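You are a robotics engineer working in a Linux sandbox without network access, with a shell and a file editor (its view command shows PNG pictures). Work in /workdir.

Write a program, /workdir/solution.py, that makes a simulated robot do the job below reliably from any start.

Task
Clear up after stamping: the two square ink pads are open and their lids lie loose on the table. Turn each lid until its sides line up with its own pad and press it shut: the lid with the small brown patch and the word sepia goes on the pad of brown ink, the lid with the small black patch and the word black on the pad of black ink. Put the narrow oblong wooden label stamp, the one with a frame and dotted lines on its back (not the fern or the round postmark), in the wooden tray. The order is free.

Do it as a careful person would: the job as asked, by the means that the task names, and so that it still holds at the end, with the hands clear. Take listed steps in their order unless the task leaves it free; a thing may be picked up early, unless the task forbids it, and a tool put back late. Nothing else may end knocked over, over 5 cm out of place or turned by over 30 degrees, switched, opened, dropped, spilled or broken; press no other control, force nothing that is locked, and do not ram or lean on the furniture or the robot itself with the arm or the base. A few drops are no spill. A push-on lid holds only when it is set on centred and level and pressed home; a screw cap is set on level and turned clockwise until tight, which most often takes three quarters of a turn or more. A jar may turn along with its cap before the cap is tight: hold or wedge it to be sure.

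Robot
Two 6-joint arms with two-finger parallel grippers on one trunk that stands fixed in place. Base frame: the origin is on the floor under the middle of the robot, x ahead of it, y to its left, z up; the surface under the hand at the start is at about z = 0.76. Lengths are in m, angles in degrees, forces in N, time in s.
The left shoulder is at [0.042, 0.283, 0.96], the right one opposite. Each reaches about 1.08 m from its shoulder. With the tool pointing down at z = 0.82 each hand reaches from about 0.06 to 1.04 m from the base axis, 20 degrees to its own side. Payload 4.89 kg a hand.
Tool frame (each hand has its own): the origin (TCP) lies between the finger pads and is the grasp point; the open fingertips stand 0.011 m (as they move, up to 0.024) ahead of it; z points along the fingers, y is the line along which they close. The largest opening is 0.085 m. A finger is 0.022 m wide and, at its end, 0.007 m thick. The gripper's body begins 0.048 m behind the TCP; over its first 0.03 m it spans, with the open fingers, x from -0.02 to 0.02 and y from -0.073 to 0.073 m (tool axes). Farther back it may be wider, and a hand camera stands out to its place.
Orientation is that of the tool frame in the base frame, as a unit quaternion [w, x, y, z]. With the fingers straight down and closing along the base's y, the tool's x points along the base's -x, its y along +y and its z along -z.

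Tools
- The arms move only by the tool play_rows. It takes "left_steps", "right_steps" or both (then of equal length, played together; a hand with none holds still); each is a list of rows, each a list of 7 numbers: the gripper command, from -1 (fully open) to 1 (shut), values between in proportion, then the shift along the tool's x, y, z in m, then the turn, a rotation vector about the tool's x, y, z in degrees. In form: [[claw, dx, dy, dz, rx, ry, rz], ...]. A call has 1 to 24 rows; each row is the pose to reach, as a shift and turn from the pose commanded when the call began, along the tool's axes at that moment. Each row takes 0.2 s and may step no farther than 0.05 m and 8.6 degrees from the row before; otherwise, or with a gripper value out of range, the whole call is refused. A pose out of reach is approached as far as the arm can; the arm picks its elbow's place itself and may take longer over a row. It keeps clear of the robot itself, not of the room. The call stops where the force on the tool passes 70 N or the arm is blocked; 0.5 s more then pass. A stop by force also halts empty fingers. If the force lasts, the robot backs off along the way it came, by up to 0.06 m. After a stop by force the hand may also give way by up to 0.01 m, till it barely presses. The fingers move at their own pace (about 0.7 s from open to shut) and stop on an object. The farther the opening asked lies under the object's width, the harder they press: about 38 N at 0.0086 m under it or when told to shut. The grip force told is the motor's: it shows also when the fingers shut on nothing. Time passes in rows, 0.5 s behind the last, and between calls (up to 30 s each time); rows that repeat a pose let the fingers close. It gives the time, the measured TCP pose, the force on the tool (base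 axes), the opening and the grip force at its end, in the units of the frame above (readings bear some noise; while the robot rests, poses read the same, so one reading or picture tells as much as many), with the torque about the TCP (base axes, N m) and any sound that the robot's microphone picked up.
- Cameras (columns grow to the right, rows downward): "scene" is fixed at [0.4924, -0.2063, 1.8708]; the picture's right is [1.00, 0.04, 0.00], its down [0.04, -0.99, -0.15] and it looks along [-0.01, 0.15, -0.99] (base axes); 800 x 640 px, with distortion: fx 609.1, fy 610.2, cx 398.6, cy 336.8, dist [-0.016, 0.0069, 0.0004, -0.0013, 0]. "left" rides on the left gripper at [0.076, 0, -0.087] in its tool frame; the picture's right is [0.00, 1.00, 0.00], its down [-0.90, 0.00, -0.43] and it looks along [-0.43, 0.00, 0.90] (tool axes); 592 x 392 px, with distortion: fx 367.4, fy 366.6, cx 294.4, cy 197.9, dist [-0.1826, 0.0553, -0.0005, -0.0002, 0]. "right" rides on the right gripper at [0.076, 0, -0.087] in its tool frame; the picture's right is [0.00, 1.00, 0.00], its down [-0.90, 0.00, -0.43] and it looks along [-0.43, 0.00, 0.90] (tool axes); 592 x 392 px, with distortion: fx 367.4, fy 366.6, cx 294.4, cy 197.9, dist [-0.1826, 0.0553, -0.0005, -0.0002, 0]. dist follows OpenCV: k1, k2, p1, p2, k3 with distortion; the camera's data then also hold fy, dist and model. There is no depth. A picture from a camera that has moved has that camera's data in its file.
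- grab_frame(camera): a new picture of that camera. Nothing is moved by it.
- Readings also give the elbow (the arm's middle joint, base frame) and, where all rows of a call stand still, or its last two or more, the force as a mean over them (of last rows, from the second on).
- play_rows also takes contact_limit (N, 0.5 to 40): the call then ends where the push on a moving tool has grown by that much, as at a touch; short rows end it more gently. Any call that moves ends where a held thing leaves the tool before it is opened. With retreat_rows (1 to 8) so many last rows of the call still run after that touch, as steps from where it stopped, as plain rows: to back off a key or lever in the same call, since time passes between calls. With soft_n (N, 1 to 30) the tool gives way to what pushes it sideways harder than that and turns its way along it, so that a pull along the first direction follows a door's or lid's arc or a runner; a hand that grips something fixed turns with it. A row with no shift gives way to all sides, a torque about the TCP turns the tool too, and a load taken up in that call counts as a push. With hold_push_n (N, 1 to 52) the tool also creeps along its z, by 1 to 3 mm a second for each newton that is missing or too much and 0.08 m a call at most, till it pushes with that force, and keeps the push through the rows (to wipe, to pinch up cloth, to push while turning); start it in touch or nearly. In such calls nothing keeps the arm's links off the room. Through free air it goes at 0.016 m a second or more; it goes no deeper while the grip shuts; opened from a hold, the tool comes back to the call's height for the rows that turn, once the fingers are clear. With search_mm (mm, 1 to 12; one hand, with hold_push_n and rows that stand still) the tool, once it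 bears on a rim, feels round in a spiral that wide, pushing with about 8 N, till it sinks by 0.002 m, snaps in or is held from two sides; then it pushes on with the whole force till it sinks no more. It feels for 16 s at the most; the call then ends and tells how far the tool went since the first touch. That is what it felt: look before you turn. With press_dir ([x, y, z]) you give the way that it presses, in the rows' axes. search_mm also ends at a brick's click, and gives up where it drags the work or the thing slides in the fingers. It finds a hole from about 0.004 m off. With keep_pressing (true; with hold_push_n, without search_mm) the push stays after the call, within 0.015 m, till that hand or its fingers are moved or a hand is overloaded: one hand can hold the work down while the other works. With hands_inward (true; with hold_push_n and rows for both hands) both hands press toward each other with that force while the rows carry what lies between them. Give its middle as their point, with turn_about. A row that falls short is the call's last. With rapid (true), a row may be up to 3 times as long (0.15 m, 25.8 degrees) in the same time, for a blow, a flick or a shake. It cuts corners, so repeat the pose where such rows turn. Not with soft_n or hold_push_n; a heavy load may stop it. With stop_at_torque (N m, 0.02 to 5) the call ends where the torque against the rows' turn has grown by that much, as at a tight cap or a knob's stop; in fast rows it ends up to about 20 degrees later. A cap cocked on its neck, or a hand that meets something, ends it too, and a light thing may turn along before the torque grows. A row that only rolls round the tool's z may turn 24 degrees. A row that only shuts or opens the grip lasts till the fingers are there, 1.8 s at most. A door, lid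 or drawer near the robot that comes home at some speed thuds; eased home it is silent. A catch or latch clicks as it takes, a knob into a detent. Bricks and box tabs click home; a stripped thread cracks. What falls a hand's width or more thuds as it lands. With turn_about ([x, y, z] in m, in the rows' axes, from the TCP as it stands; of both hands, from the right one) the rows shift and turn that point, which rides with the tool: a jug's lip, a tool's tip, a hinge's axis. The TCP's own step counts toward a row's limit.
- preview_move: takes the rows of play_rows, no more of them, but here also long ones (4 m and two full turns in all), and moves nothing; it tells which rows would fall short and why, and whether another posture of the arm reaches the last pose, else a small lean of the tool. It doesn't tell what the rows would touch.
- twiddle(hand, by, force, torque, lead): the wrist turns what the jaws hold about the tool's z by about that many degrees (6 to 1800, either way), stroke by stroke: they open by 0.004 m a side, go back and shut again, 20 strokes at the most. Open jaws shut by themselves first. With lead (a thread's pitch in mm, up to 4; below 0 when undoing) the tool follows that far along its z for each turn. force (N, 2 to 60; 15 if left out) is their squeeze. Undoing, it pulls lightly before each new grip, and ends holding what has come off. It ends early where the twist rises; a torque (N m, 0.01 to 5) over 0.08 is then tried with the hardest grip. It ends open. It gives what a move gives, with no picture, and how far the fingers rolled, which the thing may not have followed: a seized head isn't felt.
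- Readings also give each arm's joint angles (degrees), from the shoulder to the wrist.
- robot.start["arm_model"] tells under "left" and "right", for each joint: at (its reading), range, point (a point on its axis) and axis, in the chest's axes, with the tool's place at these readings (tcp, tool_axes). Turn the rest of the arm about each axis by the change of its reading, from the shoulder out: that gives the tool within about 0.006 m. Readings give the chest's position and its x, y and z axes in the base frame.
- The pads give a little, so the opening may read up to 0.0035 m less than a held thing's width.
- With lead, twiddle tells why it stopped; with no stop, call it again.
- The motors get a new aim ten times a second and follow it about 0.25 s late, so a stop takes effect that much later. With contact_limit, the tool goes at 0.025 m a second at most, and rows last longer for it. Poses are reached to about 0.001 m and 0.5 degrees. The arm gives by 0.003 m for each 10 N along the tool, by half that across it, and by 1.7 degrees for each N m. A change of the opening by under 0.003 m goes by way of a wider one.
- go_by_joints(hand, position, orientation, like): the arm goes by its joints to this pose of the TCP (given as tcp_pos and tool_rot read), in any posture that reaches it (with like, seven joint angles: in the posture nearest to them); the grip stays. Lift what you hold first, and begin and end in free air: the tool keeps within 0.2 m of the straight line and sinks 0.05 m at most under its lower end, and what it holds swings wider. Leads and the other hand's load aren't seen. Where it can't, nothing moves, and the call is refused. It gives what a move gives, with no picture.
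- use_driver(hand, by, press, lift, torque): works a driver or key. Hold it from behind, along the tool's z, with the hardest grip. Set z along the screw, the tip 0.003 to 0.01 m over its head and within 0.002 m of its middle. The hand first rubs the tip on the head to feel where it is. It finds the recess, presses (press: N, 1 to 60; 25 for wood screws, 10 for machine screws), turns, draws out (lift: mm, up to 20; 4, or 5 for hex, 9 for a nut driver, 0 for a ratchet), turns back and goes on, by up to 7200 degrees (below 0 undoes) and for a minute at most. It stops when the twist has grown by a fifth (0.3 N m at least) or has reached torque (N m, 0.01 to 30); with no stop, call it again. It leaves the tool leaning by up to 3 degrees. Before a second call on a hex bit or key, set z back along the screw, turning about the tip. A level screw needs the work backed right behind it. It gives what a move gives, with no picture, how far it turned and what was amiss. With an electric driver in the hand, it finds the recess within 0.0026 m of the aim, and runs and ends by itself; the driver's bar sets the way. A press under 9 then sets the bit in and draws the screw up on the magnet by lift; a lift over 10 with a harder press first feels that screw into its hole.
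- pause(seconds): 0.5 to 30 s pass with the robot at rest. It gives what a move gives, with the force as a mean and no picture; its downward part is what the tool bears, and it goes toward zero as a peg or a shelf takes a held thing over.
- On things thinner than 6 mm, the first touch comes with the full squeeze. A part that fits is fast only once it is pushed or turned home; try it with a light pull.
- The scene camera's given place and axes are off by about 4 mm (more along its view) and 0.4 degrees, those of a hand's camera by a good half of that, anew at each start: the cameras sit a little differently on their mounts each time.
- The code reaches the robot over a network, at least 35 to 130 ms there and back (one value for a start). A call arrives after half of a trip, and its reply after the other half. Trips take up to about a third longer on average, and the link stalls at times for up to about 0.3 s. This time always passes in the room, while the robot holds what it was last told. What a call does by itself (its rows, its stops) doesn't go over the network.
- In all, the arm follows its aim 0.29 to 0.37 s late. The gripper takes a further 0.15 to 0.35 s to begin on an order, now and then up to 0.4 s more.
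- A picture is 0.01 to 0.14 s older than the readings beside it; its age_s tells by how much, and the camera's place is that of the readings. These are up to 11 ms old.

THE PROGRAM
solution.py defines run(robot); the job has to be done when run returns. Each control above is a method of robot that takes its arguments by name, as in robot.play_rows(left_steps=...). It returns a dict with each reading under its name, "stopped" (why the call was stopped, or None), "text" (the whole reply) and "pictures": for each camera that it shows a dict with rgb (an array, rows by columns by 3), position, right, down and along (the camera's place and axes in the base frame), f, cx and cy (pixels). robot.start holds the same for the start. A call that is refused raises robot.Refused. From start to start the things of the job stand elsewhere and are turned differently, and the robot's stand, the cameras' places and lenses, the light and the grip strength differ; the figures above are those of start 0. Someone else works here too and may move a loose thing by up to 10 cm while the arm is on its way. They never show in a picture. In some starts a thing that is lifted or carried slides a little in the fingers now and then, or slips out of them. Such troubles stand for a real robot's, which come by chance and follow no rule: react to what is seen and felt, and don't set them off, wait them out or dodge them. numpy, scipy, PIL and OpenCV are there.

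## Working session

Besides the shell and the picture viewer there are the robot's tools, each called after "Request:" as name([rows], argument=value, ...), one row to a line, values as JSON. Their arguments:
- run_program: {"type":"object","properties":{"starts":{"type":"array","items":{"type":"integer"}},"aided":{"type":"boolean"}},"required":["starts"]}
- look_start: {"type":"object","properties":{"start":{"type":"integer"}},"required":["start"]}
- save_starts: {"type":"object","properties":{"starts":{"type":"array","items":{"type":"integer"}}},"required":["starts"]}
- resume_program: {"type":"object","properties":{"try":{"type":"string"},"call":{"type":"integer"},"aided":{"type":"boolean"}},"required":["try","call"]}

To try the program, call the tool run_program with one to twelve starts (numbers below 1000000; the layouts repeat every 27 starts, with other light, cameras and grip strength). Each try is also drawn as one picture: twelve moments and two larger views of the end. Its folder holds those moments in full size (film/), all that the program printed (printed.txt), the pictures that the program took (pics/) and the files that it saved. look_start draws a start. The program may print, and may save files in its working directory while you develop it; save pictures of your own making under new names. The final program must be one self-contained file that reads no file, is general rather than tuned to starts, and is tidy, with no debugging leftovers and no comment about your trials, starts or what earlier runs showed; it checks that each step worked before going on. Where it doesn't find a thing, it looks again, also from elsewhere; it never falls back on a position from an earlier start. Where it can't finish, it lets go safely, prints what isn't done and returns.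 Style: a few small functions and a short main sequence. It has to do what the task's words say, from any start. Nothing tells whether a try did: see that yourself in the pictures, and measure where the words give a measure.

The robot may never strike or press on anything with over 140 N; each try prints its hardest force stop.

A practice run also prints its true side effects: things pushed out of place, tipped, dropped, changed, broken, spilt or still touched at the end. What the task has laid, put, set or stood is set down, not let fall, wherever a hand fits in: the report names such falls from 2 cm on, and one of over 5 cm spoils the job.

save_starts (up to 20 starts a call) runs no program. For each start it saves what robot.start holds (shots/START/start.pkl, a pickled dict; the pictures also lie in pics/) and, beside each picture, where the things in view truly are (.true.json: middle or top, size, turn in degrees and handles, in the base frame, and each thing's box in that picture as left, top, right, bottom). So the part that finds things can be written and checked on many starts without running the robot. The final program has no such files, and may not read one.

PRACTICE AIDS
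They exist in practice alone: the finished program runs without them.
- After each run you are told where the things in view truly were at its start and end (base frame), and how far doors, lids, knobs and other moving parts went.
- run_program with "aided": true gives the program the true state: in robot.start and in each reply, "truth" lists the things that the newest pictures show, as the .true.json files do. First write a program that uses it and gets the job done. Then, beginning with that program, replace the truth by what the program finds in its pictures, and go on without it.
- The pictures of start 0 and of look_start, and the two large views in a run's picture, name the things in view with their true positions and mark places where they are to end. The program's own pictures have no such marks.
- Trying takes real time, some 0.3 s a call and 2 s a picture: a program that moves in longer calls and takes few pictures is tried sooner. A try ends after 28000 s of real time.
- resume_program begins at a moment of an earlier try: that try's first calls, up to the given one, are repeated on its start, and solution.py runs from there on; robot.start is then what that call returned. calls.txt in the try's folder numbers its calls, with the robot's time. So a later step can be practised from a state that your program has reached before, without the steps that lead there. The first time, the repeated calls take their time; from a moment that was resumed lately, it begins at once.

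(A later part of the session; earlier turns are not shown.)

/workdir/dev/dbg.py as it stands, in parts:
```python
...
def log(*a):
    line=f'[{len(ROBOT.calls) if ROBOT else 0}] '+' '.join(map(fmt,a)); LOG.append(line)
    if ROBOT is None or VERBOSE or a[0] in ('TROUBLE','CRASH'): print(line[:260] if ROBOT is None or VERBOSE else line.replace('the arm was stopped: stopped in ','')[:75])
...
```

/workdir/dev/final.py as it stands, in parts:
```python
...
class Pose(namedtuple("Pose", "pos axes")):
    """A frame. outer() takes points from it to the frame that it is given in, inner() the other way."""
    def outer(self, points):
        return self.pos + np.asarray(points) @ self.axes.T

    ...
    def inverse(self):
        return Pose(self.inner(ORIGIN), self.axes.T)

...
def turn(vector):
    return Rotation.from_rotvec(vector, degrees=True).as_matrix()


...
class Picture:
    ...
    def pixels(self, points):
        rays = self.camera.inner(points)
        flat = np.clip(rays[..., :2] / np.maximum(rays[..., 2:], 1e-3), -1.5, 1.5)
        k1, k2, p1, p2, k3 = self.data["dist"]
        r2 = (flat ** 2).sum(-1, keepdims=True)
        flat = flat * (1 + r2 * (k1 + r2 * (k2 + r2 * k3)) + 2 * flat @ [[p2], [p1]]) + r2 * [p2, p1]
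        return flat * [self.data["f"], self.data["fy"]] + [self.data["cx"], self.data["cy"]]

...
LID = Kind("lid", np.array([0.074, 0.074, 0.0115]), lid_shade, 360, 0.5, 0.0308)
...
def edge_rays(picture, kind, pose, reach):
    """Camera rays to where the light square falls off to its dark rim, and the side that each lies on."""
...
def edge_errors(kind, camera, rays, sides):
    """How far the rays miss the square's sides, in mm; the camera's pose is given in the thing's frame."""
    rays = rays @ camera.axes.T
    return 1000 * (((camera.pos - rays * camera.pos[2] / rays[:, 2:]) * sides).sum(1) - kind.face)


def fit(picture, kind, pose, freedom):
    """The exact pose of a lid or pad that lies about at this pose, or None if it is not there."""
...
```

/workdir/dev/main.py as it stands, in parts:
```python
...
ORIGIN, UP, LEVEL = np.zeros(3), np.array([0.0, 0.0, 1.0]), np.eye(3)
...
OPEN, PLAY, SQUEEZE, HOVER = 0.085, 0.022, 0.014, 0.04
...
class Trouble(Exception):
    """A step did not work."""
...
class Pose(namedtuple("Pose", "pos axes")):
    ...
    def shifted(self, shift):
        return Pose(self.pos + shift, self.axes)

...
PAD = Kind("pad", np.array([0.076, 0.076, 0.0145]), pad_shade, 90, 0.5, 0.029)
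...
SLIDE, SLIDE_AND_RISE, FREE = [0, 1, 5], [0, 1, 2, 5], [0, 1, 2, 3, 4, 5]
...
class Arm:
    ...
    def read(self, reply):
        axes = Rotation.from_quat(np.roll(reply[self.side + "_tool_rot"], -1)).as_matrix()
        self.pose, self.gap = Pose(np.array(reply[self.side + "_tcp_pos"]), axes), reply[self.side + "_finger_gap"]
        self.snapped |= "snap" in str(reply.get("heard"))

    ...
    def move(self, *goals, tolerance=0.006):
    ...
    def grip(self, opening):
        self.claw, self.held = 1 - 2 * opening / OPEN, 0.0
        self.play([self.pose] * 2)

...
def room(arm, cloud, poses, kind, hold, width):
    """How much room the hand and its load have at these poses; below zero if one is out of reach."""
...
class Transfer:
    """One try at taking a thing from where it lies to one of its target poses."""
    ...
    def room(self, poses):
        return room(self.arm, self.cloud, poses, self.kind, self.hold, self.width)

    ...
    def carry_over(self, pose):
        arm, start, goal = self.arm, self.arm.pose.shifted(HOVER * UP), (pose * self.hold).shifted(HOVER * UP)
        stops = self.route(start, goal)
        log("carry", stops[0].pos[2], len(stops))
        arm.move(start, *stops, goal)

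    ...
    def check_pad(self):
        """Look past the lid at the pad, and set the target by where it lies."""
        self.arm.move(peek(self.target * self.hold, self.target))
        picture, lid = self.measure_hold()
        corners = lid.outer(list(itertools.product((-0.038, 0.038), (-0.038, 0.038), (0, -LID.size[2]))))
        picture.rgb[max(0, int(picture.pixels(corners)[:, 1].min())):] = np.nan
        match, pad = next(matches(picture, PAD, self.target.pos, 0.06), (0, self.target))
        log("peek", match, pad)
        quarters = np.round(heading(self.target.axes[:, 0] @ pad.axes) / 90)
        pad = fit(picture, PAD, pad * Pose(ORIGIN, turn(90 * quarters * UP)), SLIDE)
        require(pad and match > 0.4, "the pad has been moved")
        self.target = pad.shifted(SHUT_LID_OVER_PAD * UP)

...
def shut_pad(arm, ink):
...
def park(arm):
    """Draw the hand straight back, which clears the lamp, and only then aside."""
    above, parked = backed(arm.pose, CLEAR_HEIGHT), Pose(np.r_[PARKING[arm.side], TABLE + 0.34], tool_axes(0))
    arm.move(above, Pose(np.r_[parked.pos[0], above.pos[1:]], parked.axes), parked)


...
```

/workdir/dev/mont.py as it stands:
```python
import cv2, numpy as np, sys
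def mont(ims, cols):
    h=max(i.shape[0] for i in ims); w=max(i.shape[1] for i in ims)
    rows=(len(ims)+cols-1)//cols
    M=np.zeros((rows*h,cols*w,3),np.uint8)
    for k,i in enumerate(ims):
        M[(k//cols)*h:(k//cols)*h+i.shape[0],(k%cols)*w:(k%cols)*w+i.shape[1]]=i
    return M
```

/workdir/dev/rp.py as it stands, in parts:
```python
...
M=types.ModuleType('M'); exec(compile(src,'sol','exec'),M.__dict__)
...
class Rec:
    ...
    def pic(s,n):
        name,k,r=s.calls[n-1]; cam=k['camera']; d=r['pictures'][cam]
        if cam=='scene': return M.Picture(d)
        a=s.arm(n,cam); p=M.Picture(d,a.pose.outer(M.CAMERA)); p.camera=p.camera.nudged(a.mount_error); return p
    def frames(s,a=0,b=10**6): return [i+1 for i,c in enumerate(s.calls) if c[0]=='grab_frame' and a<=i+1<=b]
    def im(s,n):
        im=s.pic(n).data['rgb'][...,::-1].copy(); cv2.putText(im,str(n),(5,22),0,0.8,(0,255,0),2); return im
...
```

View /workdir/dev/m0.png

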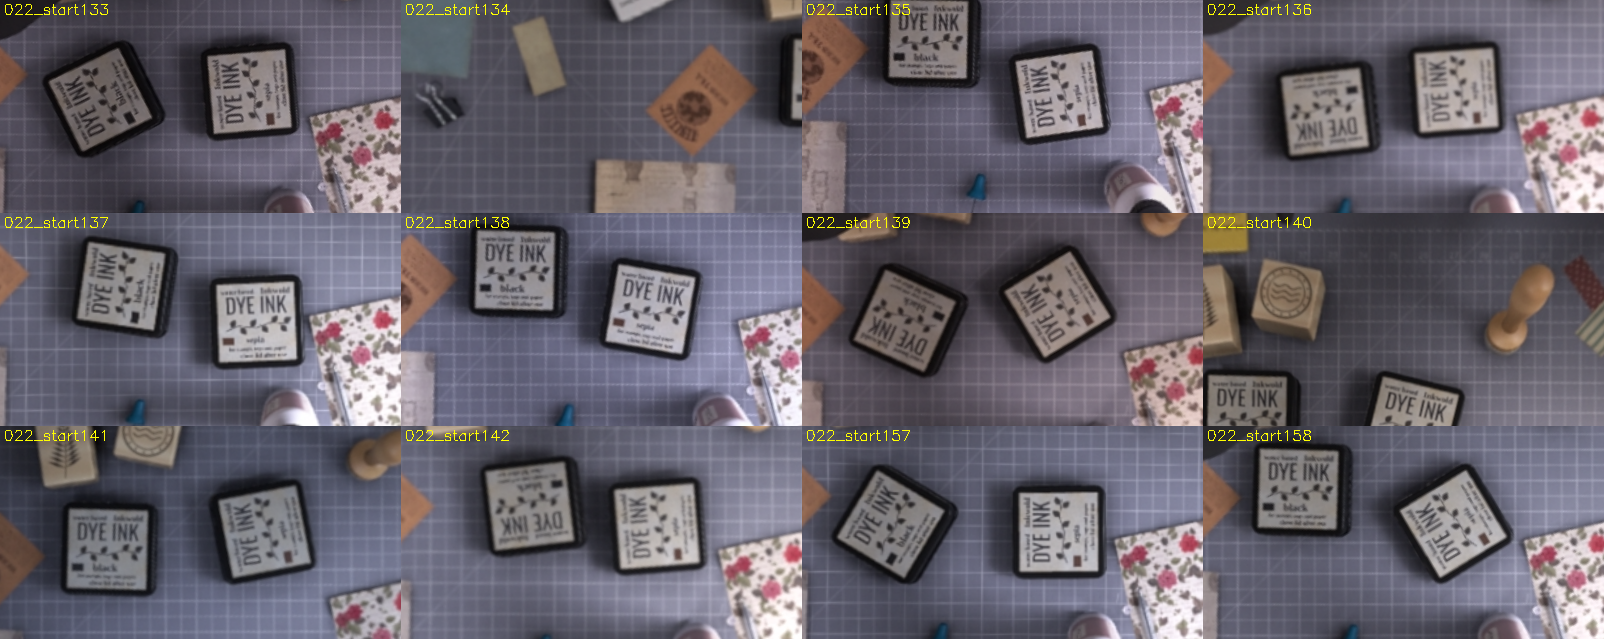

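Request:
resume_program(try="022_start134", call=166)

```text
start 134: the program ran to its end; ended at 484 s after 109 calls; force stops 0; side effects: none; picture: runs/023_start134/film.png
truly, at the start (base frame, m): label rubber stamp middle [0.386, -0.076, 0.772], turned 116.0 degrees; paper tray top [0.338, -0.325, 0.764], turned 62.0 degrees; ink pad middle [0.919, 0.218, 0.769], turned -92.0 degrees; ink pad middle [0.886, 0.11, 0.769], turned 7.0 degrees; dotted paper strip middle [0.669, 0.341, 0.763]; catalogue page middle [0.741, 0.349, 0.763]; heat tool power key middle [0.648, -0.28, 0.805], slid to -0.0 (shut 0.0, open 0.002); ink pad lid middle [0.56, 0.2, 0.768], turned -55.0 degrees; heat tool middle [0.656, -0.28, 0.782], turned 180.0 degrees; music paper slip middle [0.585, -0.09, 0.763]; scoring stylus middle [0.676, 0.131, 0.767], turned -167.0 degrees; glue stopper pin middle [0.787, 0.183, 0.771], turned -102.0 degrees; felt pen middle [0.602, -0.006, 0.77], turned 87.0 degrees; wooden tray middle [0.338, -0.325, 0.771], turned 62.0 degrees; mug middle [0.6, -0.46, 0.807], turned 110.0 degrees; pen cap middle [0.666, -0.01, 0.768], turned 87.0 degrees
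truly, at the end (base frame, m): label rubber stamp middle [0.339, -0.328, 0.776], turned 63.0 degrees; paper tray top [0.338, -0.325, 0.764], turned 62.0 degrees; ink pad middle [0.919, 0.216, 0.769], turned -91.0 degrees; ink pad middle [0.889, 0.111, 0.769], turned 7.0 degrees; mug middle [0.6, -0.46, 0.807], turned 110.0 degrees; wooden tray middle [0.338, -0.325, 0.771], turned 62.0 degrees; heat tool power key middle [0.648, -0.28, 0.805], slid to -0.0 (shut 0.0, open 0.002); floral pocket blank middle [0.6, 0.685, 0.762]; heat tool middle [0.656, -0.28, 0.782], turned 180.0 degrees
truly, parts that move: heat tool power key slides from 0 (shut) to 2 (open) mm: -0 at the start, -0 to -0 on the way, -0 at the end
[40] TROUBLE the pad has been moved
[72] TROUBLE the pad has been moved
[104] TROUBLE the pad has been moved
[8] calibrated [ 0.8841  2.8222  0.292  -0.1592  0.0602  0.004   2.7499  2.2819 -7.2667 -0.4927 -0.1264  0.1019  0.6168] (0.8861 0.1083 0.7794 | 97.1 
[18] plan 30 (-5 -0.200 0.023 0.021)
[36] reply stopped in row 12 (left hand): the force on the tool changed by as muc None
[50] plan 35 (-5 -0.200 0.026 0.022)
[68] reply stopped in row 12 (left hand): the force on the tool changed by as muc None
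[82] plan 31 (-5 -0.200 0.025 0.021)
[100] reply stopped in row 13 (left hand): the force on the tool changed by as muc snap
[106] result (0.0040 0.0014 0.0111 | 89.6 0.0 0.0)
```

```bash
cd /workdir/dev; sed -n 1,200p ../runs/023_start134/log.txt | cut -c1-170 | sed -n 1,45p; ls ../runs/023_start134/pics | grep png | tr '\n' ' '; cat rp.py
```

```text
[2] match lid 0.774 (0.9230 0.2153 0.7715 | 0.0 0.0 0.0)
[2] fit lid (0.9218 0.2113 0.7848 | -1.9 0.0 0.0) 96 1.000 0.062
[2] ink lid True False 1.005 0.870
[2] match lid 0.723 (0.8897 0.1061 0.7715 | 96.0 0.0 0.0)
[2] fit lid (0.8887 0.1059 0.7866 | 97.0 0.0 0.0) 96 1.000 0.058
[2] ink lid True True 0.871 0.780
[3] miss inf (0.8887 0.1910 0.9938 | 90.0 10.0 -180.0) (0.8286 0.1932 1.0113 | 143.3 1.5 -179.9) (0.787 -3.637 -86.307)
[5] match lid 0.508 (0.8850 0.1114 0.7715 | 96.0 0.0 0.0)
[5] fit lid (0.8849 0.1144 0.7821 | 96.9 0.0 0.0) 96 1.000 0.051
[6] miss inf (0.8887 0.2421 1.0113 | -90.0 -45.0 -180.0) (0.7747 0.2547 1.0057 | -143.1 -28.8 -180.0) (0.757 8.835 77.602)
[8] match lid 0.559 (0.8868 0.1022 0.7715 | 96.0 0.0 0.0)
[8] fit lid (0.8874 0.1077 0.7878 | 96.9 0.0 0.0) 96 1.000 0.062
[8] calibrated [ 0.8841  2.8222  0.292  -0.1592  0.0602  0.004   2.7499  2.2819 -7.2667 -0.4927 -0.1264  0.1019  0.6168] (0.8861 0.1083 0.7794 | 97.1 -0.1 -0.5) 0.049
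[10] match lid 0.768 (0.9201 0.2187 0.7715 | 0.0 0.0 0.0)
[10] fit lid (0.9195 0.2146 0.7849 | -2.0 0.0 0.0) 96 1.000 0.058
[10] ink lid True False 1.002 0.870
[10] match lid 0.737 (0.8868 0.1096 0.7715 | 96.0 0.0 0.0)
[10] fit lid (0.8863 0.1092 0.7862 | 97.0 0.0 0.0) 96 1.000 0.047
[10] ink lid True True 0.862 0.770
[18] plan 30 (-5 -0.200 0.023 0.021)
[22] fit lid (0.8862 0.1099 0.7843 | 97.0 0.0 0.2) 96 1.000 0.018
[25] gripped 0.074 [ 0.0013 -0.0018 -0.0014]
[25] carry 0.855 2
[31] fit lid (0.8832 0.1400 0.8202 | 97.0 -0.0 0.3) 96 1.000 0.016
[31] hold change (0.0015 -0.0005 0.0010 | -0.1 -0.4 0.3)
[31] peek 0.601 (0.8879 0.1099 0.7745 | 6.0 0.0 0.0)
[31] fit pad (0.8872 0.1089 0.7745 | 96.6 0.0 0.0) 44 0.773 0.042
[31] abandon the pad has been moved
[31] carry 0.865 2
[36] reply stopped in row 12 (left hand): the force on the tool changed by as muc None
[36] set down [ 0.0033  0.0011 -0.0001]
[40] TROUBLE the pad has been moved
[42] match lid 0.774 (0.8895 0.1110 0.7715 | 96.0 0.0 0.0)
[42] fit lid (0.8888 0.1102 0.7870 | 96.9 0.0 0.0) 96 1.000 0.056
[42] ink lid True True 0.866 0.770
[50] plan 35 (-5 -0.200 0.026 0.022)
[54] fit lid (0.8886 0.1104 0.7838 | 97.0 0.2 0.2) 96 1.000 0.022
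[57] gripped 0.073 [ 0.     -0.0006  0.0026]
[57] carry 0.855 2
[63] fit lid (0.8814 0.1399 0.8171 | 96.3 1.7 -1.1) 96 1.000 0.017
[63] hold change (0.0011 -0.0001 -0.0019 | -0.6 1.9 -1.2)
[63] peek 0.583 (0.8879 0.1099 0.7745 | 9.0 0.0 0.0)
[63] fit pad (0.8892 0.1107 0.7745 | 96.3 0.0 0.0) 42 0.786 0.055
[63] abandon the pad has been moved
[63] carry 0.865 2
199_left.png 202_left.png 206_left.png 208_left.png 210_left.png 212_left.png 214_left.png 216_left.png 221_left.png 230_left.png 242_left.png 244_left.png 246_left.png 248_left.png 250_left.png 255_left.png 265_left.png 276_left.png 278_left.png 281_left.png 283_left.png 285_left.png 289_left.png 299_left.png 310_left.png """offline helpers on a recorded run"""
import pickle, numpy as np, cv2, itertools, re
src=open('/workdir/dev/main.py').read()+open('/workdir/dev/dbg.py').read()
import types
M=types.ModuleType('M'); exec(compile(src,'sol','exec'),M.__dict__)
from mont import mont
np.set_printoptions(precision=4, suppress=True, linewidth=170)
class Rec:
    def __init__(s,name):
        s.start,s.calls=pickle.load(open(f'/workdir/runs/{name}/rec.pkl','rb')); s.log=open(f'/workdir/runs/{name}/log.txt').read()
        m=re.search(r'\[(\d+)\] calibrated \[([^\]]*)\]',s.log); s.cal_at=int(m[1]) if m else 1e9; s.cal=np.array(m[2].split(),float)[:6] if m else np.zeros(6)
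    def arm(s,n,side):
        a=M.Arm(s,side)
        for name,k,r in s.calls[:n]:
            if name!='grab_frame': a.read(r)
        if side=='left' and n>s.cal_at: a.mount_error=s.cal
        return a
    def pic(s,n):
        name,k,r=s.calls[n-1]; cam=k['camera']; d=r['pictures'][cam]
        if cam=='scene': return M.Picture(d)
        a=s.arm(n,cam); p=M.Picture(d,a.pose.outer(M.CAMERA)); p.camera=p.camera.nudged(a.mount_error); return p
    def frames(s,a=0,b=10**6): return [i+1 for i,c in enumerate(s.calls) if c[0]=='grab_frame' and a<=i+1<=b]
    def im(s,n):
        im=s.pic(n).data['rgb'][...,::-1].copy(); cv2.putText(im,str(n),(5,22),0,0.8,(0,255,0),2); return im
def show(tops,c=(0.65,0.05),half=(0.37,0.245),res=0.00125):
    W,H=int(2*half[0]/res),int(2*half[1]/res); im=np.full((H,W,3),40,np.uint8)
    for p in tops[np.argsort(tops[:,2])]:
        col=cv2.applyColorMap(np.uint8([[np.sqrt(np.clip((p[2]-0.76)/0.17,0,1))*255]]),cv2.COLORMAP_TURBO)[0,0].tolist()
        u,v=int((p[0]-c[0]+half[0])/res),int((c[1]+half[1]-p[1])/res); cv2.rectangle(im,(u-1,v-1),(u+1,v+1),col,-1)
    return im
def rescan(R,fr):
    pics=[R.pic(n) for n in fr]
    for p in pics: p.rgb[235:, :190] = p.rgb[235:, -190:] = np.nan
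    a=[R.arm(n,R.calls[n-1][1]['camera']) for n in fr]
    def stop(p,a):
        ray=a.pose.axes@M.turn([0,-19.5,0])[:,2]; return p.camera.pos+ray*(0.76-p.camera.pos[2])/ray[2]
    tops=np.concatenate([M.raised_points(*pics[k-1:k+2],stop(pics[k],a[k])) for k in range(1,len(pics)-1)])
    cells,counts=np.unique(np.round(tops/0.005),axis=0,return_counts=True)
    return cells[counts>5]*0.005
```

```bash
cd /workdir/dev; cat > t37.py <<'EOF'
from rp import *
R=Rec('023_start134'); ims=[]
for n,lidp in ((31,(0.8832,0.1400,0.8202)),(63,(0.8814,0.1399,0.8171))):
    p=R.pic(n); im=cv2.resize(R.im(n),None,fx=1.5,fy=1.5)
    lid=M.fit(p,M.LID,M.Pose(np.array(lidp),M.turn(97*M.UP)),M.FREE)
    corners = lid.outer(list(itertools.product((-0.038, 0.038), (-0.038, 0.038), (0, -M.LID.size[2]))))
    row=max(0, int(p.pixels(corners)[:, 1].min())); p.rgb[row:] = np.nan
    pad=M.Pose(np.array([0.8872,0.1089,0.7745]),M.turn(96.6*M.UP))
    rays,sides=M.edge_rays(p,M.PAD,pad,0.003)
    e=M.edge_errors(M.PAD,pad.inverse()*p.camera,rays,sides); print(np.c_[sides[:,:2],e].round(2).T)
    for u,err in zip(p.pixels(p.camera.outer(rays)),e): cv2.circle(im,(int(u[0]*1.5),int(u[1]*1.5)),1,(0,255,0) if abs(err)<0.7 else (0,0,255),-1)
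    cv2.line(im,(0,int(row*1.5)),(900,int(row*1.5)),(255,255,0)); ims.append(im)
cv2.imwrite('m0.png',mont(ims,2))
EOF
python t37.py; grep -h -A1 "peek" ../runs/021_*/log.txt | grep "fit pad" | awk '{print $(NF-2),$(NF-1),$NF}' | sort -k2 -n | tr '\n' ';'
```

```text
[0] fit lid (0.8832 0.1400 0.8202 | 97.0 -0.0 0.3) 96 1.000 0.016
[[ 0.    0.    0.    0.    0.    0.    0.    0.    0.    0.   -1.   -1.   -1.   -1.   -1.   -1.   -1.   -1.   -1.   -1.   -1.   -1.   -1.   -1.   -1.   -1.   -1.
  -1.   -1.   -1.   -1.   -1.   -1.   -1.    0.    0.    0.    0.    0.    0.    0.    0.    0.    0.  ]
 [ 1.    1.    1.    1.    1.    1.    1.    1.    1.    1.    0.    0.    0.    0.    0.    0.    0.    0.    0.    0.    0.    0.    0.    0.    0.    0.    0.
   0.    0.    0.    0.    0.    0.    0.   -1.   -1.   -1.   -1.   -1.   -1.   -1.   -1.   -1.   -1.  ]
 [ 0.19  0.17  0.14  0.18  0.12  0.23  0.16  0.12  0.12  0.2  -0.08 -0.09 -0.06 -0.07 -0.05 -0.04 -0.03 -0.05 -0.06 -0.04 -0.04 -0.05 -0.08 -0.03 -0.04  0.01  0.01
   0.01 -0.02 -0.06 -0.07 -0.06 -0.07 -0.04  1.17  1.14  1.15  1.19  1.14  1.15  1.09  1.12  1.16  1.18]]
[0] fit lid (0.8814 0.1399 0.8171 | 96.3 1.7 -1.1) 96 1.000 0.018
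[[ 0.    0.    0.    0.    0.    0.    0.    0.    0.    0.   -1.   -1.   -1.   -1.   -1.   -1.   -1.   -1.   -1.   -1.   -1.   -1.   -1.   -1.   -1.   -1.   -1.
  -1.   -1.   -1.   -1.   -1.   -1.   -1.    0.    0.    0.    0.    0.    0.    0.    0.    0.    0.  ]
 [ 1.    1.    1.    1.    1.    1.    1.    1.    1.    1.    0.    0.    0.    0.    0.    0.    0.    0.    0.    0.    0.    0.    0.    0.    0.    0.    0.
   0.    0.    0.    0.    0.    0.    0.   -1.   -1.   -1.   -1.   -1.   -1.   -1.   -1.   -1.   -1.  ]
 [-1.27 -1.17 -1.19 -1.2  -1.19 -1.21 -1.2  -1.22 -1.12 -1.17 -1.58 -1.56 -1.61 -1.69 -1.68 -1.61 -1.61 -1.6  -1.6  -1.58 -1.55 -1.58 -1.57 -1.58 -1.51 -1.52 -1.5
  -1.5  -1.48 -1.45 -1.44 -1.4  -1.4  -1.36  2.24  2.27  2.34  2.31  2.29  2.27  2.31  2.35  2.35  2.31]]
53 0.925 0.119;52 0.962 0.114;59 0.983 0.049;61 0.984 0.038;68 0.985 0.131;41 1.000 0.039;44 1.000 0.019;45 1.000 0.068;46 1.000 0.030;48 1.000 0.027;48 1.000 0.045;49 1.000 0.030;60 1.000 0.025;60 1.000 0.035;61 1.000 0.052;61 1.000 0.141;62 1.000 0.035;62 1.000 0.044;62 1.000 0.133;62 1.000 0.136;64 1.000 0.121;64 1.000 0.130;66 1.000 0.019;66 1.000 0.090;68 1.000 0.046;
```

View /workdir/dev/m0.png

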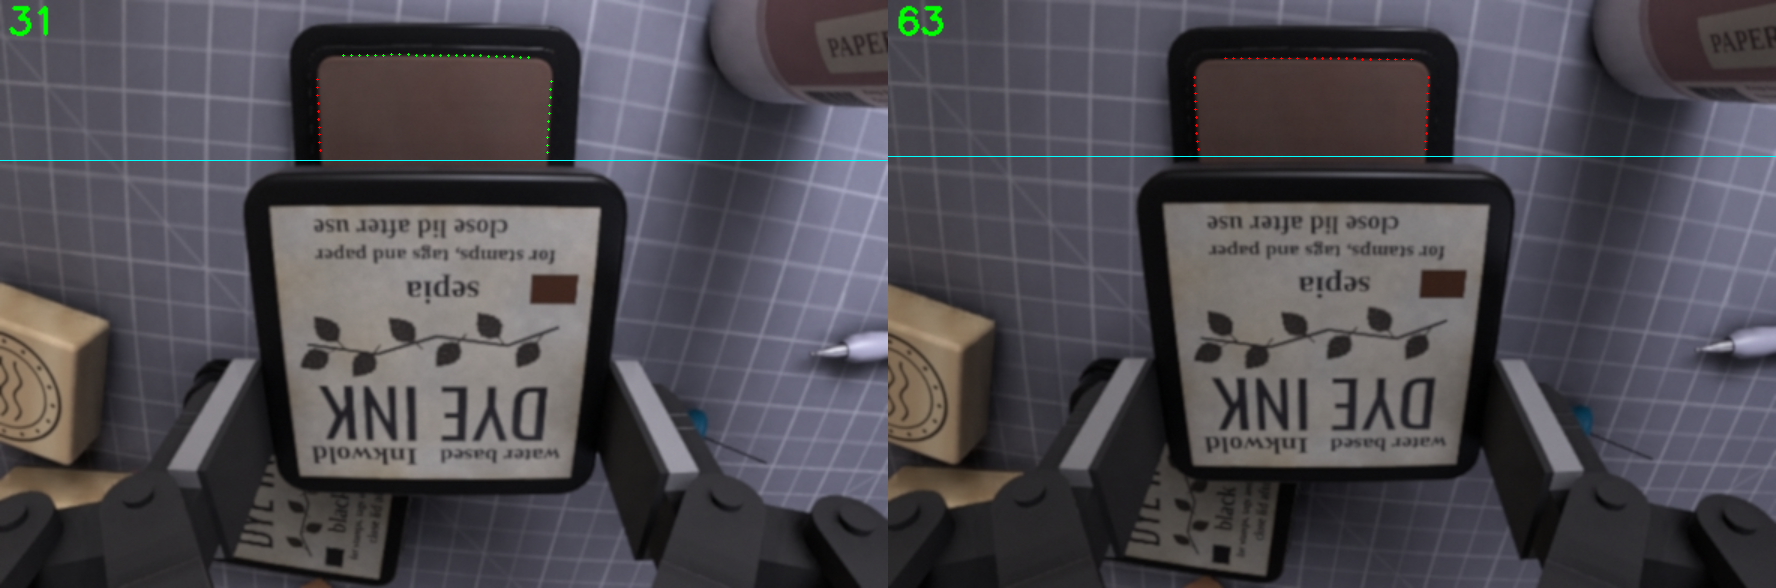

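```bash
cd /workdir/dev; cat > t38.py <<'EOF'
from rp import *
import glob
M.log=lambda *a:None
for d in sorted(glob.glob('/workdir/runs/021_*'))+['/workdir/runs/023_start134']:
    R=Rec(d.split('/')[-1]); L=R.log.split('\n')
    for i,l in enumerate(L):
        m=re.match(r'\[(\d+)\] peek (\S+) \((\S+) (\S+) (\S+) \| (\S+)',l)
        if not m: continue
        n=int(m[1]); p=R.pic(n); lm=[re.match(r'\[\d+\] fit lid \((\S+) (\S+) (\S+) \| (\S+) (\S+) (\S+)\)',x) for x in L[i-3:i]]; lm=[x for x in lm if x][-1]
        v=np.array(lm.groups(),float); lid=M.Pose(v[:3],M.Rotation.from_euler('ZYX',v[3:],degrees=True).as_matrix())
        corners = lid.outer(list(itertools.product((-0.038, 0.038), (-0.038, 0.038), (0, -M.LID.size[2]))))
        p.rgb[max(0, int(p.pixels(corners)[:, 1].min())):] = np.nan
        pad=M.Pose(np.array([float(m[k]) for k in (3,4,5)]),M.turn(float(m[6])*M.UP))
        a=M.fit(p,M.PAD,pad,M.SLIDE); b=M.fit(p,M.PAD,pad,M.SLIDE_AND_RISE)
        print(d[-12:],n,a and a.pos,b and b.pos,a and b and (1000*(b.pos-a.pos)).round(1))
EOF
python t38.py
```

```text
021_start108 160 [0.9189 0.1184 0.7745] [0.9189 0.1184 0.7743] [ 0.1 -0.  -0.2]
021_start108 216 [0.8747 0.0125 0.7745] [0.8747 0.0125 0.7744] [ 0.  -0.  -0.1]
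021_start110 112 [0.8507 0.1401 0.7745] [0.8506 0.1401 0.7739] [-0.  -0.  -0.6]
021_start110 169 [0.8229 0.0318 0.7745] [0.823  0.0317 0.7739] [ 0.  -0.1 -0.6]
021_start113 103 [0.8684 0.1181 0.7745] [0.8684 0.1181 0.7742] [ 0.   0.  -0.3]
021_start113 161 [ 0.8611 -0.0129  0.7745] [ 0.8611 -0.013   0.7743] [ 0.  -0.  -0.2]
021_start118 108 [0.8691 0.2178 0.7745] [0.8692 0.2178 0.7743] [ 0.  -0.  -0.2]
021_start118 164 [0.8833 0.0977 0.7745] [0.8832 0.0977 0.7746] [-0.   0.   0.1]
021_start119 146 [0.8459 0.121  0.7745] [0.8459 0.1209 0.7737] [-0.  -0.  -0.8]
021_start119 204 [0.8439 0.0059 0.7745] [0.8439 0.0059 0.7741] [-0.  -0.  -0.4]
021_start120 105 [0.884  0.1155 0.7745] [0.884  0.1155 0.774 ] [ 0.  -0.  -0.5]
021_start120 161 [ 0.8973 -0.0117  0.7745] [ 0.8973 -0.0118  0.7742] [ 0.  -0.1 -0.3]
021_start125 136 [0.8308 0.2646 0.7745] [0.8307 0.2645 0.7737] [-0.  -0.  -0.8]
021_start125 165 [0.8307 0.2646 0.7745] [0.8307 0.2646 0.7737] [ 0.  -0.  -0.8]
021_start125 223 [0.8609 0.1545 0.7745] [0.8609 0.1545 0.7736] [ 0.  -0.  -0.9]
021_start126 113 [0.8291 0.1034 0.7745] [0.8291 0.1034 0.7742] [-0.  -0.  -0.3]
021_start126 169 [ 0.884  -0.0043  0.7745] [ 0.884  -0.0043  0.7745] [0. 0. 0.]
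021_start127 106 [0.8689 0.1676 0.7745] [0.8689 0.1676 0.7743] [ 0.  -0.  -0.2]
021_start127 164 [0.8675 0.0468 0.7745] [0.8675 0.0468 0.7742] [ 0.  -0.  -0.3]
021_start130 110 [0.8398 0.1658 0.7745] [0.8398 0.1658 0.7737] [-0.  -0.  -0.8]
021_start130 166 [0.8337 0.0339 0.7745] [0.8338 0.0332 0.7731] [ 0.1 -0.7 -1.4]
021_start131 139 [0.9183 0.1676 0.7745] [0.9185 0.1676 0.7738] [ 0.1 -0.  -0.7]
021_start131 197 [0.8931 0.0454 0.7745] [0.8932 0.0452 0.7739] [ 0.1 -0.2 -0.6]
021_start132 132 [0.8445 0.1693 0.7745] [0.8445 0.1693 0.7743] [-0.  -0.  -0.2]
021_start132 269 [0.8401 0.0488 0.7745] [0.8402 0.0484 0.7736] [ 0.1 -0.4 -0.9]
023_start134 31 None [0.8876 0.1092 0.7777] None
023_start134 63 None [0.8888 0.1108 0.7773] None
023_start134 95 None [0.8895 0.1103 0.7776] None
```

```bash
cd /workdir/dev; python - <<'EOF'
s=open('main.py').read()
a='''        pad = fit(picture, PAD, pad * Pose(ORIGIN, turn(90 * quarters * UP)), SLIDE)
'''
b='''        pad = pad * Pose(ORIGIN, turn(90 * quarters * UP))
        pad = fit(picture, PAD, pad, SLIDE) or fit(picture, PAD, pad, SLIDE_AND_RISE)
'''
assert s.count(a)==1; open('main.py','w').write(s.replace(a,b))
EOF
cat > h4run.py <<'EOF'
def _run(robot):
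    left, right = Arm(robot, "left"), Arm(robot, "right")
    park(left); park(right)
    rng = np.random.default_rng(int(robot.start["left_tcp_pos"][0] * 1e4))
    real = Transfer.press_shut; todo = {"black": 3, "brown": 3}
    def staged(self):
        ink = self.key[1]
        if not todo[ink]: return real(self)
        todo[ink] -= 1
        for _ in range(50):
            size, angle, yaw, drop = rng.choice([0.008, 0.015, 0.025, 0.035, 0.045]), rng.uniform(0, 360), rng.uniform(-20, 20), rng.uniform(0.015, 0.04)
            place = (self.target * Pose(ORIGIN, turn(yaw * UP))).shifted(size * turn(angle * UP)[:, 0])
            if self.room([(place * self.hold).shifted(drop * UP)]) > 0.008: break
        self.carry_over(place); self.arm.move((place * self.hold).shifted(drop * UP))
        log("STAGE", ink, size, angle, yaw, drop); print(len(ROBOT.calls), "stage", ink, size, round(angle), round(yaw))
        self.arm.grip(OPEN)
        raise Trouble("staged")
    Transfer.press_shut = staged
    for ink in ("black", "brown"):
        left.snapped = False; fails = 0
        while fails < 4:
            try: shut_pad(left, ink); print("done", ink); break
            except Trouble as t:
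                if str(t) == "staged": fails = 0
                else: fails += 1; log("TROUBLE", t)
        else:
            print("NOT DONE", ink); break
    park(left)
EOF
cat main.py dbg.py h4run.py > ../solution.py
```

```text
(no output)
```

Request:
run_program(starts=[134,1,5,22], aided=true)

```text
start 134: the program ran to its end; ended at 508 s after 301 calls; force stops 0; side effects: none; picture: runs/024_start134/film.png
truly, at the start (base frame, m): label rubber stamp middle [0.386, -0.076, 0.772], turned 116.0 degrees; paper tray top [0.338, -0.325, 0.764], turned 62.0 degrees; ink pad middle [0.919, 0.218, 0.769], turned -92.0 degrees; ink pad middle [0.886, 0.11, 0.769], turned 7.0 degrees; dotted paper strip middle [0.669, 0.341, 0.763]; catalogue page middle [0.741, 0.349, 0.763]; heat tool power key middle [0.648, -0.28, 0.805], slid to -0.0 (shut 0.0, open 0.002); ink pad lid middle [0.56, 0.2, 0.768], turned -55.0 degrees; heat tool middle [0.656, -0.28, 0.782], turned 180.0 degrees; music paper slip middle [0.585, -0.09, 0.763]; scoring stylus middle [0.676, 0.131, 0.767], turned -167.0 degrees; glue stopper pin middle [0.787, 0.183, 0.771], turned -102.0 degrees; felt pen middle [0.602, -0.006, 0.77], turned 87.0 degrees; wooden tray middle [0.338, -0.325, 0.771], turned 62.0 degrees; mug middle [0.6, -0.46, 0.807], turned 110.0 degrees; pen cap middle [0.666, -0.01, 0.768], turned 87.0 degrees
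truly, at the end (base frame, m): label rubber stamp middle [0.386, -0.076, 0.772], turned 116.0 degrees; paper tray top [0.338, -0.325, 0.764], turned 62.0 degrees; ink pad middle [0.922, 0.218, 0.769], turned -91.0 degrees; ink pad middle [0.89, 0.112, 0.769], turned 7.0 degrees; mug middle [0.6, -0.46, 0.807], turned 110.0 degrees; wooden tray middle [0.338, -0.325, 0.771], turned 62.0 degrees; heat tool power key middle [0.648, -0.28, 0.805], slid to -0.0 (shut 0.0, open 0.002); floral pocket blank middle [0.6, 0.685, 0.762]; heat tool middle [0.656, -0.28, 0.782], turned 180.0 degrees
truly, parts that move: heat tool power key slides from 0 (shut) to 2 (open) mm: -0 at the start, -0 to -0 on the way, -0 at the end; binder clip jaw turns from 0 (shut) to 30 (open) degrees: -0 at the start, -0 to -0 on the way, -0 at the end
61 stage black 0.015 272 11
87 stage black 0.045 137 4
114 stage black 0.025 137 6
done black
199 stage brown 0.035 304 20
234 stage brown 0.045 34 13
260 stage brown 0.025 265 -11
done brown

start 1: the program ran to its end; ended at 682 s after 415 calls; force stops 0; side effects: none; picture: runs/024_start1/film.png
truly, at the start (base frame, m): label rubber stamp middle [0.387, -0.074, 0.772], turned -138.0 degrees; paper tray top [0.347, -0.371, 0.764], turned -25.0 degrees; ink pad middle [0.881, 0.093, 0.769], turned -84.0 degrees; ink pad middle [0.898, -0.012, 0.769], turned -85.0 degrees; heat tool power key middle [0.648, -0.38, 0.805], slid to -0.0 (shut 0.0, open 0.002); heat tool middle [0.656, -0.38, 0.782], turned 180.0 degrees; dotted paper strip middle [0.669, 0.241, 0.763]; music paper slip middle [0.585, -0.19, 0.763]; catalogue page middle [0.741, 0.249, 0.763]; pen cap middle [0.666, -0.11, 0.768], turned 87.0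 degrees; rose patterned paper middle [0.791, -0.132, 0.763]; clear ballpoint pen middle [0.773, -0.098, 0.766], turned 15.0 degrees; mechanical pencil middle [0.648, -0.095, 0.768], turned -5.0 degrees; glue bottle middle [0.8, -0.043, 0.845], turned -90.0 degrees; felt pen middle [0.602, -0.106, 0.77], turned 87.0 degrees; ink blotted slip middle [0.935, -0.212, 0.762]
truly, at the end (base frame, m): label rubber stamp middle [0.387, -0.074, 0.772], turned -138.0 degrees; paper tray top [0.347, -0.371, 0.764], turned -25.0 degrees; ink pad middle [0.88, 0.091, 0.769], turned -83.0 degrees; ink pad middle [0.898, -0.013, 0.769], turned -86.0 degrees; wooden tray middle [0.347, -0.371, 0.771], turned -25.0 degrees; heat tool power key middle [0.648, -0.38, 0.805], slid to -0.0 (shut 0.0, open 0.002); mug middle [0.6, -0.56, 0.807], turned 110.0 degrees; floral pocket blank middle [0.6, 0.585, 0.762]; heat tool middle [0.656, -0.38, 0.782], turned 180.0 degrees; lever tag punch middle [0.595, 0.73, 0.788], turned -90.0 degrees; music paper slip middle [0.585, -0.19, 0.763]
truly, parts that move: heat tool power key slides from 0 (shut) to 2 (open) mm: -0 at the start, -0 to -0 on the way, -0 at the end
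66 stage black 0.025 103 -15
94 stage black 0.035 111 -1
122 stage black 0.008 330 -1
done black
226 stage brown 0.008 63 0
252 stage brown 0.025 149 -7
279 stage brown 0.008 286 -9
[316] TROUBLE the pad has been moved
[348] TROUBLE the pad has been moved
[380] TROUBLE the pad has been moved
[412] TROUBLE the pad has been moved
NOT DONE brown

start 5: the program ran to its end; ended at 647 s after 347 calls; force stops 0; side effects: none; picture: runs/024_start5/film.png
truly, at the start (base frame, m): label rubber stamp middle [0.422, -0.098, 0.774], turned -42.0 degrees; paper tray top [0.307, -0.37, 0.764], turned -26.0 degrees; ink pad middle [0.869, 0.118, 0.769], turned -92.0 degrees; ink pad middle [0.861, -0.013, 0.769], turned -104.0 degrees; heat tool power key middle [0.598, -0.38, 0.805], slid to -0.0 (shut 0.0, open 0.002); heat tool middle [0.606, -0.38, 0.782], turned 180.0 degrees; ink pad lid middle [0.51, 0.1, 0.768], turned -55.0 degrees; dotted paper strip middle [0.619, 0.241, 0.763]; music paper slip middle [0.535, -0.19, 0.763]; pen cap middle [0.616, -0.11, 0.768], turned 87.0 degrees; mechanical pencil middle [0.598, -0.095, 0.768], turned -5.0 degrees; catalogue page middle [0.691, 0.249, 0.763]; felt pen middle [0.552, -0.106, 0.77], turned 87.0 degrees; rose patterned paper middle [0.741, -0.132, 0.763]; clear ballpoint pen middle [0.723, -0.098, 0.766], turned 15.0 degrees; scoring stylus middle [0.626, 0.031, 0.767], turned -167.0 degrees
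truly, at the end (base frame, m): label rubber stamp middle [0.422, -0.098, 0.774], turned -42.0 degrees; paper tray top [0.307, -0.37, 0.764], turned -26.0 degrees; ink pad middle [0.869, 0.118, 0.769], turned -92.0 degrees; ink pad middle [0.861, -0.013, 0.769], turned -103.0 degrees; punch lever middle [0.519, 0.73, 0.834], turned to -0.0 degrees (shut 0.0, open 17.0); heat tool power key middle [0.598, -0.38, 0.805], slid to -0.0 (shut 0.0, open 0.002); mug middle [0.55, -0.56, 0.807], turned 110.0 degrees; floral pocket blank middle [0.55, 0.585, 0.762]; heat tool middle [0.606, -0.38, 0.782], turned 180.0 degrees; wooden tray middle [0.307, -0.37, 0.771], turned -26.0 degrees; lever tag punch middle [0.545, 0.73, 0.788], turned -90.0 degrees; music paper slip middle [0.535, -0.19, 0.763]; kraft tag middle [0.69, 0.575, 0.763]
truly, parts that move: heat tool power key slides from 0 (shut) to 2 (open) mm: -0 at the start, -0 to -0 on the way, -0 at the end; punch lever turns from 0 (shut) to 17 (open) degrees: -0 at the start, -0 to -0 on the way, -0 at the end; binder clip jaw turns from 0 (shut) to 30 (open) degrees: -0 at the start, -0 to -0 on the way, -0 at the end
63 stage black 0.035 110 -2
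89 stage black 0.008 349 9
115 stage black 0.035 185 -1
[136] TROUBLE the lid has been moved
done black
213 stage brown 0.015 181 -1
241 stage brown 0.025 158 8
269 stage brown 0.015 142 -3
[291] TROUBLE the lid has been moved
[309] TROUBLE the lid has been moved
[326] TROUBLE the lid has been moved
[344] TROUBLE the lid has been moved
NOT DONE brown

start 22: the program ran to its end; ended at 515 s after 290 calls; force stops 0; side effects: none; picture: runs/024_start22/film.png
truly, at the start (base frame, m): label rubber stamp middle [0.4, -0.078, 0.772], turned -82.0 degrees; paper tray top [0.343, -0.449, 0.764], turned -92.0 degrees; ink pad middle [0.84, 0.166, 0.769], turned -121.0 degrees; ink pad middle [0.834, 0.034, 0.769], turned -179.0 degrees; music paper slip middle [0.535, -0.14, 0.763]; catalogue page middle [0.691, 0.299, 0.763]; dotted paper strip middle [0.619, 0.291, 0.763]; heat tool power key middle [0.598, -0.33, 0.805], slid to -0.0 (shut 0.0, open 0.002); felt pen middle [0.552, -0.056, 0.77], turned 87.0 degrees; pen cap middle [0.616, -0.06, 0.768], turned 87.0 degrees; mechanical pencil middle [0.599, -0.045, 0.768], turned -5.0 degrees; heat tool middle [0.606, -0.33, 0.782], turned 180.0 degrees; bone folder middle [0.564, 0.015, 0.765], turned -155.0 degrees; kraft trade card middle [0.854, 0.267, 0.763]; glue stopper pin middle [0.737, 0.133, 0.771], turned -102.0 degrees; clear ballpoint pen middle [0.723, -0.048, 0.766], turned 15.0 degrees
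truly, at the end (base frame, m): label rubber stamp middle [0.4, -0.078, 0.772], turned -82.0 degrees; paper tray top [0.343, -0.449, 0.764], turned -92.0 degrees; ink pad middle [0.839, 0.166, 0.769], turned -121.0 degrees; ink pad middle [0.834, 0.033, 0.769], turned -180.0 degrees; mug middle [0.55, -0.51, 0.807], turned 110.0 degrees; heat tool power key middle [0.598, -0.33, 0.805], slid to -0.0 (shut 0.0, open 0.002); punch lever middle [0.519, 0.78, 0.834], turned to -0.0 degrees (shut 0.0, open 17.0); wooden tray middle [0.343, -0.449, 0.771], turned -92.0 degrees; floral pocket blank middle [0.55, 0.635, 0.762]; heat tool middle [0.606, -0.33, 0.782], turned 180.0 degrees; lever tag punch middle [0.545, 0.78, 0.788], turned -90.0 degrees; kraft tag middle [0.69, 0.625, 0.763]; music paper slip middle [0.535, -0.14, 0.763]
truly, parts that move: heat tool power key slides from 0 (shut) to 2 (open) mm: -0 at the start, -0 to -0 on the way, -0 at the end; punch lever turns from 0 (shut) to 17 (open) degrees: -0 at the start, -0 to -0 on the way, -0 at the end; binder clip jaw turns from 0 (shut) to 30 (open) degrees: -0 at the start, -0 to -0 on the way, -0 at the end
61 stage black 0.015 174 11
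87 stage black 0.025 157 -15
113 stage black 0.008 153 -6
done black
197 stage brown 0.015 283 -17
223 stage brown 0.035 14 15
249 stage brown 0.035 332 7
done brown
```

```bash
cd /workdir/dev; awk -F'[][]' '$2>=279 && $2<=316' ../runs/024_start1/log.txt | cut -c1-150; echo; awk -F'[][]' '$2>=269 && $2<=309' ../runs/024_start5/log.txt | cut -c1-150;  awk -F'[][]' '$2>=115 && $2<=136' ../runs/024_start5/log.txt | cut -c1-150; cat > t39.py <<'EOF'
from rp import *
ims=[]
R=Rec('024_start1'); fr=R.frames(279,316); print(fr); ims+=[R.im(n) for n in (fr[0],fr[-2],fr[-1])]
R=Rec('024_start5'); fr=R.frames(269,291); print(fr); ims+=[R.im(n) for n in (fr[0],fr[-1],R.frames(115,136)[-1])]
cv2.imwrite('m0.png',mont(ims,3))
EOF
python t39.py
```

```text
[279] STAGE brown 0.008 286.087 -9.362 0.030
[280] abandon staged
[285] match lid 0.746 (0.8781 0.0943 0.7715 | 6.0 0.0 0.0)
[285] fit lid (0.8790 0.0910 0.7829 | 7.6 0.0 0.0) 96 1.000 0.040
[285] ink lid True False 0.991 0.890
[285] match lid 0.620 (0.8948 -0.0222 0.7715 | -6.0 0.0 0.0)
[285] fit lid (0.8950 -0.0231 0.7833 | -4.5 0.0 0.0) 96 1.000 0.122
[285] ink lid True True 0.883 0.690
[293] plan 6 (-35 -0.200 0.031 0.026)
[297] fit lid (0.8955 -0.0234 0.7835 | -4.8 -2.1 7.9) 96 1.000 0.026
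[298] miss 0.002 (0.8969 -0.0013 0.8354 | -95.8 -27.1 -177.6) (0.8960 -0.0006 0.8338 | -95.7 -27.0 -177.6) (0.789 -11.726 97.798)
[301] gripped 0.074 [ 0.0012  0.0004 -0.0007]
[301] carry 0.855 2
[307] fit lid (0.8914 0.0505 0.8196 | 5.1 -0.1 -0.9) 96 1.000 0.019
[307] hold change (0.0003 -0.0010 0.0009 | 0.5 -0.0 -0.8)
[307] peek 0.522 (0.8987 -0.0079 0.7745 | 0.0 0.0 0.0)
[307] fit pad (0.8982 -0.0126 0.7745 | 4.5 0.0 0.0) 54 0.685 0.186
[307] fit pad (0.8975 -0.0106 0.7778 | 4.5 0.0 0.0) 53 0.755 0.116
[307] abandon the pad has been moved
[307] carry 0.868 2
[312] reply stopped in row 13 (left hand): the force on the tool changed by as muc None
[312] set down [ 0.001  -0.0001 -0.0003]
[316] TROUBLE the pad has been moved

[269] STAGE brown 0.015 141.695 -3.061 0.026
[270] abandon staged
[275] match lid 0.796 (0.8692 0.1213 0.7715 | 0.0 0.0 0.0)
[275] fit lid (0.8691 0.1188 0.7789 | -1.9 0.0 0.0) 96 1.000 0.064
[275] ink lid True False 0.996 0.970
[275] match lid 0.734 (0.8396 0.0048 0.7715 | 162.0 0.0 0.0)
[275] fit lid (0.8398 0.0041 0.7748 | 163.8 0.0 0.0) 96 0.917 0.142
[275] ink lid True True 0.900 0.870
[283] plan 5 (10 -0.200 0.007 0.016)
[284] miss inf (0.8229 0.0089 0.9900 | 163.8 10.0 180.0) (0.8233 0.0086 0.9901 | 163.6 9.9 180.0) (0.759 -19.584 3.339)
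[288] fit lid (0.8402 0.0035 0.7819 | 165.0 3.4 3.2) 96 0.771 0.253
[288] abandon the lid has been moved
[291] TROUBLE the lid has been moved
[293] match lid 0.778 (0.8687 0.1215 0.7715 | 0.0 0.0 0.0)
[293] fit lid (0.8687 0.1184 0.7782 | -1.8 0.0 0.0) 96 1.000 0.089
[293] ink lid True False 0.998 0.970
[293] match lid 0.740 (0.8410 0.0031 0.7715 | 162.0 0.0 0.0)
[293] fit lid (0.8394 0.0032 0.7765 | 163.9 0.0 0.0) 96 0.958 0.130
[293] ink lid True True 0.893 0.870
[301] plan 7 (10 -0.200 0.012 0.016)
[302] miss inf (0.8229 0.0080 0.9900 | 163.9 10.0 180.0) (0.8082 0.0174 0.9986 | 174.3 6.9 180.0) (0.759 -19.654 3.503)
[306] fit lid (0.8396 0.0037 0.7822 | 163.6 1.5 6.8) 96 0.781 0.279
[306] abandon the lid has been moved
[309] TROUBLE the lid has been moved
[115] STAGE black 0.035 185.032 -1.358 0.036
[116] abandon staged
[121] match lid 0.773 (0.8176 0.1321 0.7715 | 0.0 0.0 0.0)
[121] fit lid (0.8174 0.1310 0.7726 | -0.9 0.0 0.0) 96 0.896 0.193
[121] ink lid True False 1.007 0.870
[129] plan 42 (0 0 0.048 0.016)
[133] fit lid (0.8160 0.1304 0.7796 | -1.0 4.6 -1.5) 96 0.656 0.342
[133] abandon the lid has been moved
[136] TROUBLE the lid has been moved
[285, 287, 289, 291, 293, 297, 307]
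[275, 277, 279, 281, 283, 288]
```

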